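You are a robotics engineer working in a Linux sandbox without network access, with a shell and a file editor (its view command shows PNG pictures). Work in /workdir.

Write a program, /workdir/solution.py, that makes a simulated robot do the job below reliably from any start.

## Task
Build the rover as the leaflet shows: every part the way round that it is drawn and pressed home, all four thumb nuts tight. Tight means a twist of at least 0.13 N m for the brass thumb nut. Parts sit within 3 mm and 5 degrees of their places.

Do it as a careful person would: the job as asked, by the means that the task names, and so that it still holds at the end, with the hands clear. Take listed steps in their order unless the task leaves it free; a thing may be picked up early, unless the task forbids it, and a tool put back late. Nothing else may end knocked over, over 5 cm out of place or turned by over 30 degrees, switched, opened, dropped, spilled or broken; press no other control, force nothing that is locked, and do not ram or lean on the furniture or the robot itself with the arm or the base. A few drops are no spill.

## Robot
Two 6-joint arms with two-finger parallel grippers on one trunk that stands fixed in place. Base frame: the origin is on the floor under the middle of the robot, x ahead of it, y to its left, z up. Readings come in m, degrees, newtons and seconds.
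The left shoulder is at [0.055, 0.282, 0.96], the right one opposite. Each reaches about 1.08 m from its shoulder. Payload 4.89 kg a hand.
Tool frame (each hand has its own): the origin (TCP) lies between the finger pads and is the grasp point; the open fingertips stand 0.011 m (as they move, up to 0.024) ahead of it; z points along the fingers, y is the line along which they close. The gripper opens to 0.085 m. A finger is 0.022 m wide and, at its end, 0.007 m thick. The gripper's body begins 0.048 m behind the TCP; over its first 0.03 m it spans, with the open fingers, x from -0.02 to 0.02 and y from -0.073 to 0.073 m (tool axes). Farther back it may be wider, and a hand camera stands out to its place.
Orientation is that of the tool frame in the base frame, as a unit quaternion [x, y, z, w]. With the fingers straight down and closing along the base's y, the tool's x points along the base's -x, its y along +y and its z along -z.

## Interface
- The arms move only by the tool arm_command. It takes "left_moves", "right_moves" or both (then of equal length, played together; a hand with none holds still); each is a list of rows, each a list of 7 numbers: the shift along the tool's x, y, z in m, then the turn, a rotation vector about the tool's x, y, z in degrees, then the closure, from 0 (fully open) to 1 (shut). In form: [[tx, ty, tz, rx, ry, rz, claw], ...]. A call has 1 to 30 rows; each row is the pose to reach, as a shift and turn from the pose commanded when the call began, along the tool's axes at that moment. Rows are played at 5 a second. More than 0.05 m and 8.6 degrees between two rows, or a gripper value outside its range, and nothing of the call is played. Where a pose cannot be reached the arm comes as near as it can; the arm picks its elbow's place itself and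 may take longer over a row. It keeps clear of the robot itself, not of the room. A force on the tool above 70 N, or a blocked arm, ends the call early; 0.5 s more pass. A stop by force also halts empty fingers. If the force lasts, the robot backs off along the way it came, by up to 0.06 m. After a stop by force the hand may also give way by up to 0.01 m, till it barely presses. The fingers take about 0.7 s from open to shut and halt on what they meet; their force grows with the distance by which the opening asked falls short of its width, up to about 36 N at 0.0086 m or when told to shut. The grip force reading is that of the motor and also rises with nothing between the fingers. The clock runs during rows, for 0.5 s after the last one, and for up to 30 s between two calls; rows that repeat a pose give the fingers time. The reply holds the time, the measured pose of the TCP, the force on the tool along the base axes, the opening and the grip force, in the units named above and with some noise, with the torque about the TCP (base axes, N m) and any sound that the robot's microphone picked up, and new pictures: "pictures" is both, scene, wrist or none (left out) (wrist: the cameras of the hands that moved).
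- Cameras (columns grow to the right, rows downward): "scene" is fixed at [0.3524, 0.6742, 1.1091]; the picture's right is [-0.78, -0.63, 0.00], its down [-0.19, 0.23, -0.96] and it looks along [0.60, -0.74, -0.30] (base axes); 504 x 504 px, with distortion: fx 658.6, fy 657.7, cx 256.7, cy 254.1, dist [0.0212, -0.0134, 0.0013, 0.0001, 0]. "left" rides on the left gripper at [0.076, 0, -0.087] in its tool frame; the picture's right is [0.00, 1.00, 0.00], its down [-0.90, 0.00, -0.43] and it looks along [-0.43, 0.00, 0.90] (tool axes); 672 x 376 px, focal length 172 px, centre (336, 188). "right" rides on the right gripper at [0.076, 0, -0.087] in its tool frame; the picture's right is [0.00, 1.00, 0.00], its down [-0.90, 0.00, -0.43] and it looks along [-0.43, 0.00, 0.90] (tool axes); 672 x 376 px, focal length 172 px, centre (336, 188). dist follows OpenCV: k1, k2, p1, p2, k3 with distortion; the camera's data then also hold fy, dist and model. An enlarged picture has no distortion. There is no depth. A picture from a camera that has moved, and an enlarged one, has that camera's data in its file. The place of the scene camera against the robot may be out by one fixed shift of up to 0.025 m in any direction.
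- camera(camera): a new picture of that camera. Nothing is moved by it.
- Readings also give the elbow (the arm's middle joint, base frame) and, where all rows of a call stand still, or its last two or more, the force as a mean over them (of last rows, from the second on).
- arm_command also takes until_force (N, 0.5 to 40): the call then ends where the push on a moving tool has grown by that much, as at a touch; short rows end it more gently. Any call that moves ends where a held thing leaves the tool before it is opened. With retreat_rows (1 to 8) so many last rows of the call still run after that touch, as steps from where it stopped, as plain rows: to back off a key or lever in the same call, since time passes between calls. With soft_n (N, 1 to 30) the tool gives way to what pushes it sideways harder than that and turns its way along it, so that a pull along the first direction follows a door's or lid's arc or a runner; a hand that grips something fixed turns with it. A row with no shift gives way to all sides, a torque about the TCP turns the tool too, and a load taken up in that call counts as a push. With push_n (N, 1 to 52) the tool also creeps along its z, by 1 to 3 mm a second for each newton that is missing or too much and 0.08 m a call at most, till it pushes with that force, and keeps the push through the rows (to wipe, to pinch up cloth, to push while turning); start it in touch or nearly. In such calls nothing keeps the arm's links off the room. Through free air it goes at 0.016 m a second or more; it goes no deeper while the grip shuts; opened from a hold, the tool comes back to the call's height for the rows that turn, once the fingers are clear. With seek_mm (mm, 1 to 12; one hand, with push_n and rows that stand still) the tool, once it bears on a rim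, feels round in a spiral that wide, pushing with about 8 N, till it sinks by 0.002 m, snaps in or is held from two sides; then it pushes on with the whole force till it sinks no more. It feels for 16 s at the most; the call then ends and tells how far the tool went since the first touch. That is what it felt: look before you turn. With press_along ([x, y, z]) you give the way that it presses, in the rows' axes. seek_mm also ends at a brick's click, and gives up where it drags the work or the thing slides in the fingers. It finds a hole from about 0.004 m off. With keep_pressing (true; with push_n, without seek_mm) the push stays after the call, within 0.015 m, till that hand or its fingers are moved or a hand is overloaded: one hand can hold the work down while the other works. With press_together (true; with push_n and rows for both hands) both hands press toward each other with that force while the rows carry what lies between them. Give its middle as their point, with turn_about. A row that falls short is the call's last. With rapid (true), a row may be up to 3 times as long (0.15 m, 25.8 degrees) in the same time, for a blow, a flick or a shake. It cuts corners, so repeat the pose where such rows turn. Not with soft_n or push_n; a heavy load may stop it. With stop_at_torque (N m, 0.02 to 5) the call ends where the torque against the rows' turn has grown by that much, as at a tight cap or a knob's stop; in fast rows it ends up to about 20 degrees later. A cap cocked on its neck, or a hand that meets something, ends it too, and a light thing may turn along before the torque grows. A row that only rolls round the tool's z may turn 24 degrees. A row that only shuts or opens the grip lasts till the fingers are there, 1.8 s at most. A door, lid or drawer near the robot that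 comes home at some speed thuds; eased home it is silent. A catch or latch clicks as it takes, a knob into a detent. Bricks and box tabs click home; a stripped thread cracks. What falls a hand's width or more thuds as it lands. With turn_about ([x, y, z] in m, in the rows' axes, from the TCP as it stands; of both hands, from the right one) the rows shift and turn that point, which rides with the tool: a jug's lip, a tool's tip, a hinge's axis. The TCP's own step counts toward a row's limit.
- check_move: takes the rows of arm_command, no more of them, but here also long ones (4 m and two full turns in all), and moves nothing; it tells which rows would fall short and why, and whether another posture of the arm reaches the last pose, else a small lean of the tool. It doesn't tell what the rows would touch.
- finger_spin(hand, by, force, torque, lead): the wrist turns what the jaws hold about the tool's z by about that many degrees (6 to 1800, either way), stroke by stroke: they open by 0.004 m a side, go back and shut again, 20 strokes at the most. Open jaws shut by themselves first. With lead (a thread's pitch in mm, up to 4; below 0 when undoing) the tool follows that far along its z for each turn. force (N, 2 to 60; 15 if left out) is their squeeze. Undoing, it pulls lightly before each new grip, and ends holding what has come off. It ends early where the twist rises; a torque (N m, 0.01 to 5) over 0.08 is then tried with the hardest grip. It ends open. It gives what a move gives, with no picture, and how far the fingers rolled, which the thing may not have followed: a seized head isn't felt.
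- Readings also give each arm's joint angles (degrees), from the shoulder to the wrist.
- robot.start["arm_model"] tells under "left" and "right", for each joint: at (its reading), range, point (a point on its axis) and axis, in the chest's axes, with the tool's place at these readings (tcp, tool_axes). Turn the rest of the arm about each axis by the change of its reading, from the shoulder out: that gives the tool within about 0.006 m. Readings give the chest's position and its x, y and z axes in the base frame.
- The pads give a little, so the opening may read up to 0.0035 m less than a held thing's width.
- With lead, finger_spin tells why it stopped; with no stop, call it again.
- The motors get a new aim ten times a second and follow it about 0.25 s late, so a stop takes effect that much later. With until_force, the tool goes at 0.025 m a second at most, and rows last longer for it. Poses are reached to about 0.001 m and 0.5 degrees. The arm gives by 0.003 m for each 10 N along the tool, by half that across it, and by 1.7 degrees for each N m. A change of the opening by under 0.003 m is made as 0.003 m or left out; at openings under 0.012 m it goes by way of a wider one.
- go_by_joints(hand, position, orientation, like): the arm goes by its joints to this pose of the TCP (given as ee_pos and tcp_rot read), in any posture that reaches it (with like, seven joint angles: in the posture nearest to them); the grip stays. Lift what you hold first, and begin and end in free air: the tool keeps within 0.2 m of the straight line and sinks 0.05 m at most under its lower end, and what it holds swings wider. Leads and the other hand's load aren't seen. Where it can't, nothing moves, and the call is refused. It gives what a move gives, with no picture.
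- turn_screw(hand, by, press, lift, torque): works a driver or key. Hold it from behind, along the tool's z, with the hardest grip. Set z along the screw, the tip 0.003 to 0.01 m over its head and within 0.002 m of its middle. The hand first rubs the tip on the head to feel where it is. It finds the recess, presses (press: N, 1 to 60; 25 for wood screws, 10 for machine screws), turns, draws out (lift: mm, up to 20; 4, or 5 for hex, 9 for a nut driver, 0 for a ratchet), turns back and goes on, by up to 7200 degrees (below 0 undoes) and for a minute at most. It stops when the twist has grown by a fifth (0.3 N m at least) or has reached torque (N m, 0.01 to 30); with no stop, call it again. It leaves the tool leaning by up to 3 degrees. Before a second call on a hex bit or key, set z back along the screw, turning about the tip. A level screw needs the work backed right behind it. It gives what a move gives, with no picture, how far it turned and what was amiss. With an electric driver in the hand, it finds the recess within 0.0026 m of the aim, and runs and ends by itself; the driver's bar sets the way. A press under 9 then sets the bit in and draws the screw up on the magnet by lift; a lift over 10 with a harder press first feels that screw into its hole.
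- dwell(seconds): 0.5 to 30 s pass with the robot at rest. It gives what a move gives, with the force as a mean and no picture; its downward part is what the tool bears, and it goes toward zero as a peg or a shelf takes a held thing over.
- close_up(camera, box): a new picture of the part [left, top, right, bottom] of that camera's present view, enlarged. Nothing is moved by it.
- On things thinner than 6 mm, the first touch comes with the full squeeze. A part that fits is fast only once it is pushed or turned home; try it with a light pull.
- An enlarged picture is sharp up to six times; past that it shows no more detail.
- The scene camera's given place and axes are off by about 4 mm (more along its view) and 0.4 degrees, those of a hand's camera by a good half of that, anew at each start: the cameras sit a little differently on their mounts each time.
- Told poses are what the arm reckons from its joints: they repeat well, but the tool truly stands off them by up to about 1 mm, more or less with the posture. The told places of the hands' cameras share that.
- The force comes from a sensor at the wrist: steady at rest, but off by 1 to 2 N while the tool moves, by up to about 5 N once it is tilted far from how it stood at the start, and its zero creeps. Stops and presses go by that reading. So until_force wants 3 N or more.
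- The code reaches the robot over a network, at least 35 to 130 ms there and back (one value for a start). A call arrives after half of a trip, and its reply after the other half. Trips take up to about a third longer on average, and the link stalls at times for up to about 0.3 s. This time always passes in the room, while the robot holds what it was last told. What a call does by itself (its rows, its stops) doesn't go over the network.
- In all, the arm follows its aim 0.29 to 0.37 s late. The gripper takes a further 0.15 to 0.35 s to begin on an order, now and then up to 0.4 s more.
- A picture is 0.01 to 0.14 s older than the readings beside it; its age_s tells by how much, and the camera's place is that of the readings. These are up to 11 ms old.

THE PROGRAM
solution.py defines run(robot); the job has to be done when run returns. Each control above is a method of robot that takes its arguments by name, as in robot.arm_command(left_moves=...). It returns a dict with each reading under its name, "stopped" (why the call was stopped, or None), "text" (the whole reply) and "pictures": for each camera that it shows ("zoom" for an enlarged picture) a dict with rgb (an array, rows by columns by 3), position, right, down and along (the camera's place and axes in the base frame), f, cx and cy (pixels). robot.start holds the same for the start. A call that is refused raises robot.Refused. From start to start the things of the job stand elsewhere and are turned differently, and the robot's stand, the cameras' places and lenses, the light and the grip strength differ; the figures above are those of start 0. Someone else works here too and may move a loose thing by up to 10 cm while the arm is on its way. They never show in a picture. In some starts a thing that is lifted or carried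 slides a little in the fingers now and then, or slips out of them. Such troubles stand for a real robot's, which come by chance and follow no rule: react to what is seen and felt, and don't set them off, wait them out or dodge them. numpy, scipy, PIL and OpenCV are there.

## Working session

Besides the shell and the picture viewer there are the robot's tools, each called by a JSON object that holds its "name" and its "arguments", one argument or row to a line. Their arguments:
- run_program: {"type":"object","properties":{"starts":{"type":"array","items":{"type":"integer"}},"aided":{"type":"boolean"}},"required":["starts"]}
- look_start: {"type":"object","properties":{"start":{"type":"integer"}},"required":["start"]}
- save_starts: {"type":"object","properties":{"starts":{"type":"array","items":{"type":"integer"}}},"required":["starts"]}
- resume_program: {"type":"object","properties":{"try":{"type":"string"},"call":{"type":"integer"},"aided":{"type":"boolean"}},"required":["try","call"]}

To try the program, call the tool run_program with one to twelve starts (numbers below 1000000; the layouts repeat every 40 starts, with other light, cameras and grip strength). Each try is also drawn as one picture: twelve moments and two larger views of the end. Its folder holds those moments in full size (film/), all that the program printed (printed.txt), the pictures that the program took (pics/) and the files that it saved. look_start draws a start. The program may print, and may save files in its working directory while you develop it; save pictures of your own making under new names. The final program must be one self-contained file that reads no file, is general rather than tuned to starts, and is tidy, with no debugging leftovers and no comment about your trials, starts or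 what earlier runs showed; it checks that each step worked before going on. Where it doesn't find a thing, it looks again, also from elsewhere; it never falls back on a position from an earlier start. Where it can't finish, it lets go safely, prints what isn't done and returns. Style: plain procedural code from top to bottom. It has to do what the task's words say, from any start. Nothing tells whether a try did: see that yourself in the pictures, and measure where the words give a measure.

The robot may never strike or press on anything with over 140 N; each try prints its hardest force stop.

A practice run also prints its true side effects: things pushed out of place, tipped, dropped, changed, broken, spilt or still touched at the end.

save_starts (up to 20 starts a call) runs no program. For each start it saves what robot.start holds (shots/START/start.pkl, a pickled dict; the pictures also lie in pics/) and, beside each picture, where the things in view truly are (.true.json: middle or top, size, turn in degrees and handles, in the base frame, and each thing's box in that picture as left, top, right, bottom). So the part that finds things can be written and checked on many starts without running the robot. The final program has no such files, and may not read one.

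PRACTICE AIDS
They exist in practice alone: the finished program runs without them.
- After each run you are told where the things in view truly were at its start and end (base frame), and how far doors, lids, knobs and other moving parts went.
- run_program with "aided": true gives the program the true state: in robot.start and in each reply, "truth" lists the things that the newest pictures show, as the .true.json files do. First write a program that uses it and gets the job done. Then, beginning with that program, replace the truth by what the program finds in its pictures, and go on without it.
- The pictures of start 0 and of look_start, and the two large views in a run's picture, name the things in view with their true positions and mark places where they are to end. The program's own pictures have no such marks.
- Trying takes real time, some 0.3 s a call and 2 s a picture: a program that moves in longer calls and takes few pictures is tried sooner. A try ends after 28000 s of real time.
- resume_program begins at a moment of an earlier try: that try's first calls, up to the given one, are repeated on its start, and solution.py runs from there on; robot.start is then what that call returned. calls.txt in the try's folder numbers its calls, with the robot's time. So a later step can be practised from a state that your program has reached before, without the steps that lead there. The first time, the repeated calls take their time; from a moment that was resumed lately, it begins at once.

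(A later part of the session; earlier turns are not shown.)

```bash
cd /workdir && ls && wc -l src/*.py
```

```text
dev
pics
runs
shots
solution.py
src
start0
tmp
tools_truth.py
   112 src/a_geometry.py
   101 src/b_solids.py
   158 src/c_parts.py
   191 src/d_vision.py
   291 src/e_finding.py
   301 src/f_planning.py
   209 src/g_motion.py
   162 src/h_survey.py
   428 src/i_handling.py
   144 src/j_job.py
  2097 total
```

```bash
cd /workdir && cat src/a_geometry.py src/b_solids.py src/c_parts.py
```

```text
import functools
import itertools
import re

import cv2
import numpy as np
from scipy import ndimage
from scipy.spatial import ConvexHull
from scipy.spatial.transform import Rotation

# ---------------------------------------------------------------- frames

MM = 0.001
X, Y, Z = np.eye(3)
inv = np.linalg.inv


def dot(a, b):
    return (np.asarray(a, float) * b).sum(-1)


def norm(v):
    return np.sqrt(dot(v, v))


def unit(v):
    return np.asarray(v, float) / np.maximum(norm(v), 1e-12)[..., None]


def shift(x=0.0, y=0.0, z=0.0):
    pose = np.eye(4)
    pose[:3, 3] = x, y, z
    return pose


def turn(axis, degrees):
    pose = np.eye(4)
    pose[:3, :3] = cv2.Rodrigues(np.radians(degrees) * np.asarray(axis, float))[0]
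    return pose


def placed(pose, point):
    """The same orientation, at another point."""
    pose = pose.copy()
    pose[:3, 3] = point
    return pose


def apply(pose, points):
    """Points carried by a pose, or by each of several poses."""
    spun = np.asarray(points, float) @ pose[..., :3, :3].swapaxes(-1, -2)
    return spun + (pose[..., None, :3, 3] if np.ndim(points) > 1 else pose[..., :3, 3])


def rotvec(pose):
    return np.degrees(Rotation.from_matrix(pose[:3, :3]).as_rotvec())


def swing(a, b):
    """The smallest turn that takes direction a to direction b."""
    axis = np.cross(a, b)
    return turn(unit(axis) if norm(axis) > 1e-9 else X, angle(a, b))


def heading(v):
    return np.degrees(np.arctan2(v[1], v[0]))


def angle(a, b):
    return np.degrees(np.arctan2(norm(np.cross(a, b)), dot(a, b)))


def wrap(degrees):
    return (degrees + 180.0) % 360.0 - 180.0


DOWN = turn(Y, 180)


def tool_down(yaw, lean=0.0, toward=0.0):
    """Fingers down, rolled by yaw, then leant so that they point a little toward a heading."""
    axis = np.array([np.sin(np.radians(toward)), -np.cos(np.radians(toward)), 0.0])
    return turn(axis, lean) @ turn(Z, yaw) @ DOWN


# ---------------------------------------------------------------- arm kinematics

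HANDS = ("left", "right")
SIDE = {"left": 1.0, "right": -1.0}
OTHER = {"left": "right", "right": "left"}


def posture(hand, poses):
    """The elbow-up arm for tool poses: stretch (m), wrist angles (degrees) and the middles of the wrist's joints."""
    side = SIDE[hand]
    base = np.array([0.06, 0.42 * side, 0.96])
    y, z = poses[..., :3, 1], poses[..., :3, 2]
    wrist = poses[..., :3, 3] - 0.242 * z
    to_wrist = wrist - base
    swivel = np.arctan2(to_wrist[..., 1], to_wrist[..., 0]) + side * np.arcsin(np.minimum(1, 0.134 / norm(to_wrist[..., :2])))
    ahead = np.stack([np.cos(swivel), np.sin(swivel), 0 * swivel], -1)
    across = np.cross(Z, ahead)
    link = unit(np.cross(z, across))
    knuckle = wrist - 0.1 * link
    forearm = knuckle + side * 0.127 * across
    zero = np.cross(link, z)
    return {
        "stretch": np.hypot(dot(knuckle - base, ahead), knuckle[..., 2] - base[2]),
        "yaw": np.degrees(np.arcsin(np.clip(dot(z, across), -1, 1))),
        "roll": np.degrees(np.arctan2(dot(np.cross(zero, y), z), dot(zero, y))),
        "joints": np.stack([wrist, knuckle, forearm], -2),
    }


# ---------------------------------------------------------------- shapes (sizes in mm)


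def hull(colour, corners):
    """A convex solid: its faces, and its edges with the faces on either side."""
    corners = np.asarray(corners, float) * MM
    shell = ConvexHull(corners)
    planes, face = np.unique(np.round(shell.equations, 7), axis=0, return_inverse=True)
    own, opposite = np.nonzero(face[:, None] < face[shell.neighbors])
    sides = planes[np.stack([face[own], face[shell.neighbors[own, opposite]]], 1), :3]
    middle = (corners.min(0) + corners.max(0)) / 2
    return {
        "colour": colour,
        "corners": corners,
        "triangles": shell.simplices,
        "normals": planes[:, :3],
        "offsets": -planes[:, 3],
        "edges": shell.simplices[own[:, None], (opposite[:, None] + [1, 2]) % 3],
        "sides": sides,
        "crisp": (sides[:, 0] * sides[:, 1]).sum(1) < 0.6,
        "middle": middle,
        "radius": norm(corners - middle).max(),
    }


def block(colour, x, y, z, bevel=0.0):
    """A box; each of x, y, z is a span, or a width about zero."""
    spans = np.array([(-v / 2, v / 2) if np.isscalar(v) else v for v in (x, y, z)], float)
    signs = np.array([[a, b, c] for a in (-1, 1) for b in (-1, 1) for c in (-1, 1)])
    half = abs(spans[:, 1] - spans[:, 0]) / 2
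    insets = bevel * (1 - np.eye(3)) if bevel else np.zeros((1, 3))
    return hull(colour, np.vstack([spans.mean(1) + signs * (half - inset) for inset in insets]))


def rod(colour, profile, axis=2, at=(0, 0), facets=20):
    """A round solid about an axis, from (place along the axis, diameter) pairs."""
    around = np.linspace(0, 2 * np.pi, facets, endpoint=False)
    circle = np.stack([np.cos(around), np.sin(around)], 1) / (1 + np.cos(np.pi / facets))
    return hull(colour, np.vstack([np.insert(at + circle * width, axis, place, 1) for place, width in profile]))


def frame(colour, at, inner, wall, z, lead=0.8):
    """Four walls round a rectangular socket, with a lead-in at the top."""
    (x, y), (a, b) = at, np.array(inner) / 2
    section = [(0, z[0]), (0, z[1] - lead), (lead, z[1]), (wall, z[1]), (wall, z[0])]
    sides = [[(1, 1), (1, -1)], [(-1, 1), (-1, -1)], [(1, 1), (-1, 1)], [(1, -1), (-1, -1)]]
    return [hull(colour, [[x + u * (a + d), y + v * (b + d), h] for d, h in section for u, v in ends]) for ends in sides]


def plate(colour, width, length, z, radius):
    """A flat plate with rounded corners."""
    arc = np.radians(np.linspace(0, 90, 5))
    quarter = np.stack([np.cos(arc), np.sin(arc)], 1) * radius + [width / 2 - radius, length / 2 - radius]
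    return hull(colour, [[a * x, b * y, h] for x, y in quarter for a in (-1, 1) for b in (-1, 1) for h in z])


def cast(solids, origin, rays):
    """Where unit rays first meet the solids: distance, index of the solid (-1 for none) and face normal."""
    depth, which, facing = np.full(len(rays), np.inf), np.full(len(rays), -1), np.zeros((len(rays), 3))
    for index, solid in enumerate(solids):
        to_middle = solid["middle"] - origin
        near = np.flatnonzero(to_middle @ to_middle - (rays @ to_middle) ** 2 < solid["radius"] ** 2)
        if not len(near):
            continue
        slope = rays[near] @ solid["normals"].T + 1e-12
        reach = (solid["offsets"] - solid["normals"] @ origin) / slope
        entries = np.where(slope < 0, reach, -np.inf)
        entry = entries.max(1)
        hit = (entry > 0) & (entry < np.where(slope > 0, reach, np.inf).min(1)) & (entry < depth[near])
        depth[near[hit]], which[near[hit]] = entry[hit], index
        facing[near[hit]] = solid["normals"][entries[hit].argmax(1)]
    return depth, which, facing


def moved(solids, pose):
    """The solids, put at a pose."""
    spin = pose[:3, :3].T
    return [
        {
            **solid,
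            "corners": apply(pose, solid["corners"]),
            "middle": apply(pose, solid["middle"]),
            "normals": solid["normals"] @ spin,
            "offsets": solid["offsets"] + solid["normals"] @ spin @ pose[:3, 3],
            "sides": solid["sides"] @ spin,
        }
        for solid in solids
    ]


def skin(solids, spacing):
    """Points all over the solids' surfaces."""
    points = [solid["corners"] for solid in solids]
    for a, b, c in np.vstack([solid["corners"][solid["triangles"]] for solid in solids]):
        count = int(1.5 * norm([a - b, b - c, c - a]).max() / spacing) + 1
        u, v = np.array(np.tril_indices(count + 1))[..., None] / count
        points.append(a + u * (b - a) + v * (c - b))
    points = np.vstack(points)
    return points[np.unique(np.round(points / spacing) @ [1e6, 1e3, 1], return_index=True)[1]]


# ---------------------------------------------------------------- the kit
# Each part is described as it sits in the rover: y forward, z up.

TABLE = 0.74
POSTS = [(-37, -76), (37, -76), (-37, 42), (37, 42)]


def chassis_shape():
    solids = [plate("black", 107.7, 175.7, (14, 17), 10), block("steel", 24, (-49, -43), (17, 17.3))]
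    solids += frame("black", (0, -26), (27.2, 49.2), 2.4, (17, 23))
    solids += frame("black", (0, 76), (40.5, 8.5), 2.4, (17, 24))
    for x, colour in ((41, "red"), (-41, "blue")):
        solids += frame("black", (x, -26), (19.5, 66.5), 2.4, (17, 23))
        solids.append(block(colour, (x - 8.5, x + 8.5), (-57, -39), (17, 17.3)))
    for post in POSTS:
        solids.append(rod("black", [(17, 4.8), (44, 4.8)], at=post, facets=10))
        solids.append(rod("steel", [(44, 4.9), (52.3, 4.9), (53, 3.4)], at=post, facets=10))
    return solids


def battery_shape():
    def section(y, inset):
        rim = [(12 - inset, 8.5 - inset), (13 - inset, 7.5 - inset)]
        return [[a * x, y, 8.5 + b * z] for x, z in rim for a in (-1, 1) for b in (-1, 1)]

    return [
        hull("orange", section(-12.6, 0) + section(23, 0) + section(24, 1)),
        hull("black", section(-12.6, 0) + section(-20, 0) + section(-21, 1)),
        rod("steel", [(-24, 7.8), (-21, 7.8)], 1, (6.2, 8.5), 8),
        rod("steel", [(-24, 5.2), (-21, 5.2)], 1, (-6.2, 8.5), 8),
    ]


def motor_shape(colour, side):
    return [
        block("yellow", 19, (-9, 33), (0, 22.5), 1),
        block("yellow", 19, (-33, -9), (0, 3), 0.5),
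        rod("steel", [(-24, 18.6), (-9, 18.6)], 1, (0, 12)),
        rod(colour, [(-33, 16), (-31.5, 18.6), (-24, 18.6)], 1, (0, 12)),
        rod("black", [(side * 9.5, 5.6), (side * 9.55, 5.6)], 0, (20, 11), 12),
    ]


def wheel_shape():
    """About the z axis, the axle pointing down."""
    return [
        rod("black", [(-10, 52.3), (-7.8, 56), (7.8, 56), (10, 52.3)], facets=32),
        rod("yellow", [(-10.1, 42), (10.1, 42)], facets=24),
        rod("yellow", [(-15, 9.2), (-10.1, 9.2)], facets=12),
        rod("steel", [(-26, 3.4), (-25.2, 5), (-15, 5)], facets=12),
    ]


def deck_shape():
    solids = [block("teal", 96, 160, (0, 3))]
    solids += [rod("", [(-0.05, 6), (3.05, 6)], at=(x, y + 8), facets=12) for x, y in POSTS]
    solids += frame("black", (0, -6), (12.6, 40.6), 3, (3, 14)) + frame("black", (0, 70), (14.6, 8.6), 2.2, (3, 11))
    return solids + [rod("black", [(3, 14.6), (10, 14.6)], at=(0, -64)), rod("", [(9, 8.4), (10.05, 8.4)], at=(0, -64))]


def board_shape():
    return [
        plate("red", 42.2, 58, (0, 1.6), 1.5),
        block("black", 12, 40, (-10, 0)),
        block("steel", 12, (-30, -16), (1.6, 11.6), 0.3),
        block("black", 12.5, (0, 12), (1.6, 2.5)),
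        block("black", (18.2, 20.6), (-20, 26), (1.6, 10.2)),
        block("black", (-20.6, -18.2), (-20, 26), (1.6, 10.2)),
    ]


def sensor_shape():
    solids = [block("black", 14, 8, (-7, 0), 0.4), block("black", 20.4, 13, (0, 3.8), 0.3)]
    solids.append(block("blue", 44.8, (-5.3, -3.9), (3.8, 24)))
    for x in (-13, 13):
        solids += [rod("steel", [(-3.9, 16), (8.2, 16)], 1, (x, 14)), rod("black", [(8, 12), (8.25, 12)], 1, (x, 14))]
    return solids


def tray_shape(colour):
    return [block(colour, 213, 273, (0, 5))] + frame(colour, (0, 0), (213, 273), 3.7, (0, 10))


def white_tray_shape():
    pegs = [rod("black", [(5, 4), (15, 4)], at=(x, -11), facets=8) for x in (-80, -30, 20, 70)]
    return tray_shape("white") + pegs + [block("black", (x - 3, x + 3), (34, 126), (5, 17)) for x in (-45, 45)]


def tan_tray_shape():
    solids = tray_shape("tan") + [rod("black", [(5, 14.6), (12, 14.6)], at=(30, 105))]
    solids += frame("black", (-50, 105), (14.6, 8.6), 2.2, (5, 13)) + frame("black", (-45, 5), (40.8, 8.8), 2.5, (5, 12))
    return solids + frame("black", (68, -50), (12.8, 40.8), 2.8, (5, 16.5))


SHAPES = {
    "chassis": chassis_shape(),
    "bumper": [block("red", 84, 15, (0, 12), 1.3), block("red", 40, 8, (-6, 0), 0.3)],
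    "battery": battery_shape(),
    "red motor": motor_shape("red", 1),
    "blue motor": motor_shape("blue", -1),
    "wheel": wheel_shape(),
    "spacer": [rod("white", [(-14, 12.9), (14, 12.9)]), rod("black", [(-14.05, 5.7), (14.05, 5.7)], facets=12)],
    "deck": deck_shape(),
    "nut": [
        rod("brass", [(2.5, 19.8), (11, 19.8)]),
        rod("brass", [(0, 12), (2.5, 12)]),
        rod("", [(-0.05, 5.4), (11.05, 5.4)], facets=12),
    ],
    "board": board_shape(),
    "lamp": [
        rod("black", [(-6.2, 6.4), (-5.5, 7.8), (0, 7.8)], facets=12),
        rod("black", [(0, 17.8), (5, 17.8)]),
        rod("amber", [(5, 17), (16, 16.6), (20.6, 12.1)]),
    ],
    "sensor": sensor_shape(),
    "white tray": white_tray_shape(),
    "tan tray": tan_tray_shape(),
    "leaflet": [hull("white", [[x, y, z] for x, z in ((0, 0), (160, 300), (170, 0)) for y in (-209, 209)])],
}


# ---------------------------------------------------------------- the gripper


def fingertip(opening):
    """How far the fingertips stand ahead of the TCP at an opening (both in mm)."""
    return np.sqrt(57.5**2 - (opening / 2 - 5.7) ** 2) - 33.6


def closure(opening):
    """The claw value that gives an opening in mm."""
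    return float(np.interp(opening, [0, 13.2, 25.2, 43.2, 60, 85.2], [1, 0.85, 0.7, 0.5, 0.3, 0]))


@functools.cache
def gripper_shape(opening):
    """The two pads first, then the links, the body and the camera, in the tool's frame."""
    a, t = opening / 2, fingertip(opening)
    knee = np.array([0.62 * a + 9.7, 0.62 * t - 57])
    links = [
        (7.5, [(a + 7, t - 6), (a + 11.5, t - 7), (a + 13.5, t - 13), (a + 13.5, t - 50), (a + 7, t - 50)]),
        (13.5, [(a + 1.5, t - 42), (a + 8, t - 38), (a + 28, t - 44), (a + 32, t - 51), (a + 26, t - 58), (a + 3, t - 52)]),
        (13.5, [(a + 2, t - 46), (a + 14, t - 46), (19, -78), (8, -78)]),
        (17.8, [knee + [-6.5, 3], knee + [6.5, 3], (7, -84), (20, -84)]),
        (11, [(a + 20, t - 52), (a + 32, t - 50), (0.4 * a + 59, t - 96), (0.4 * a + 52, t - 103), (28, -92), (28, -76)]),
    ]
    pad = [(7.5, t), (10, t - 1), (11, t - 3.5), (11, t - 37.5)]
    solids = [hull("black", [[b * x, s * y, z] for x, z in pad for b in (-1, 1) for y in (a, a + 7.3)]) for s in (-1, 1)]
    solids += [hull("black", [[b * x, s * y, z] for y, z in side for b in (-1, 1)]) for x, side in links for s in (-1, 1)]
    return solids + [
        hull("black", [[b * 17, s * y, z] for y, z in ((18, -48), (40, -76), (38, -100)) for b in (-1, 1) for s in (-1, 1)]),
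        rod("black", [(-96, 66), (-101, 76), (-190, 78)], facets=12),
        block("black", (-54, -30), 33, (-119, -81)),
        hull("black", [[x, y, z] for x, z in ((36, -115), (36, -127), (75, -100), (75, -111)) for y in (-7, 7)]),
        hull("black", [[x, y, z] for x, z in ((65, -92), (86, -81), (99, -104), (77, -116)) for y in (-16, 16)]),
    ]
```

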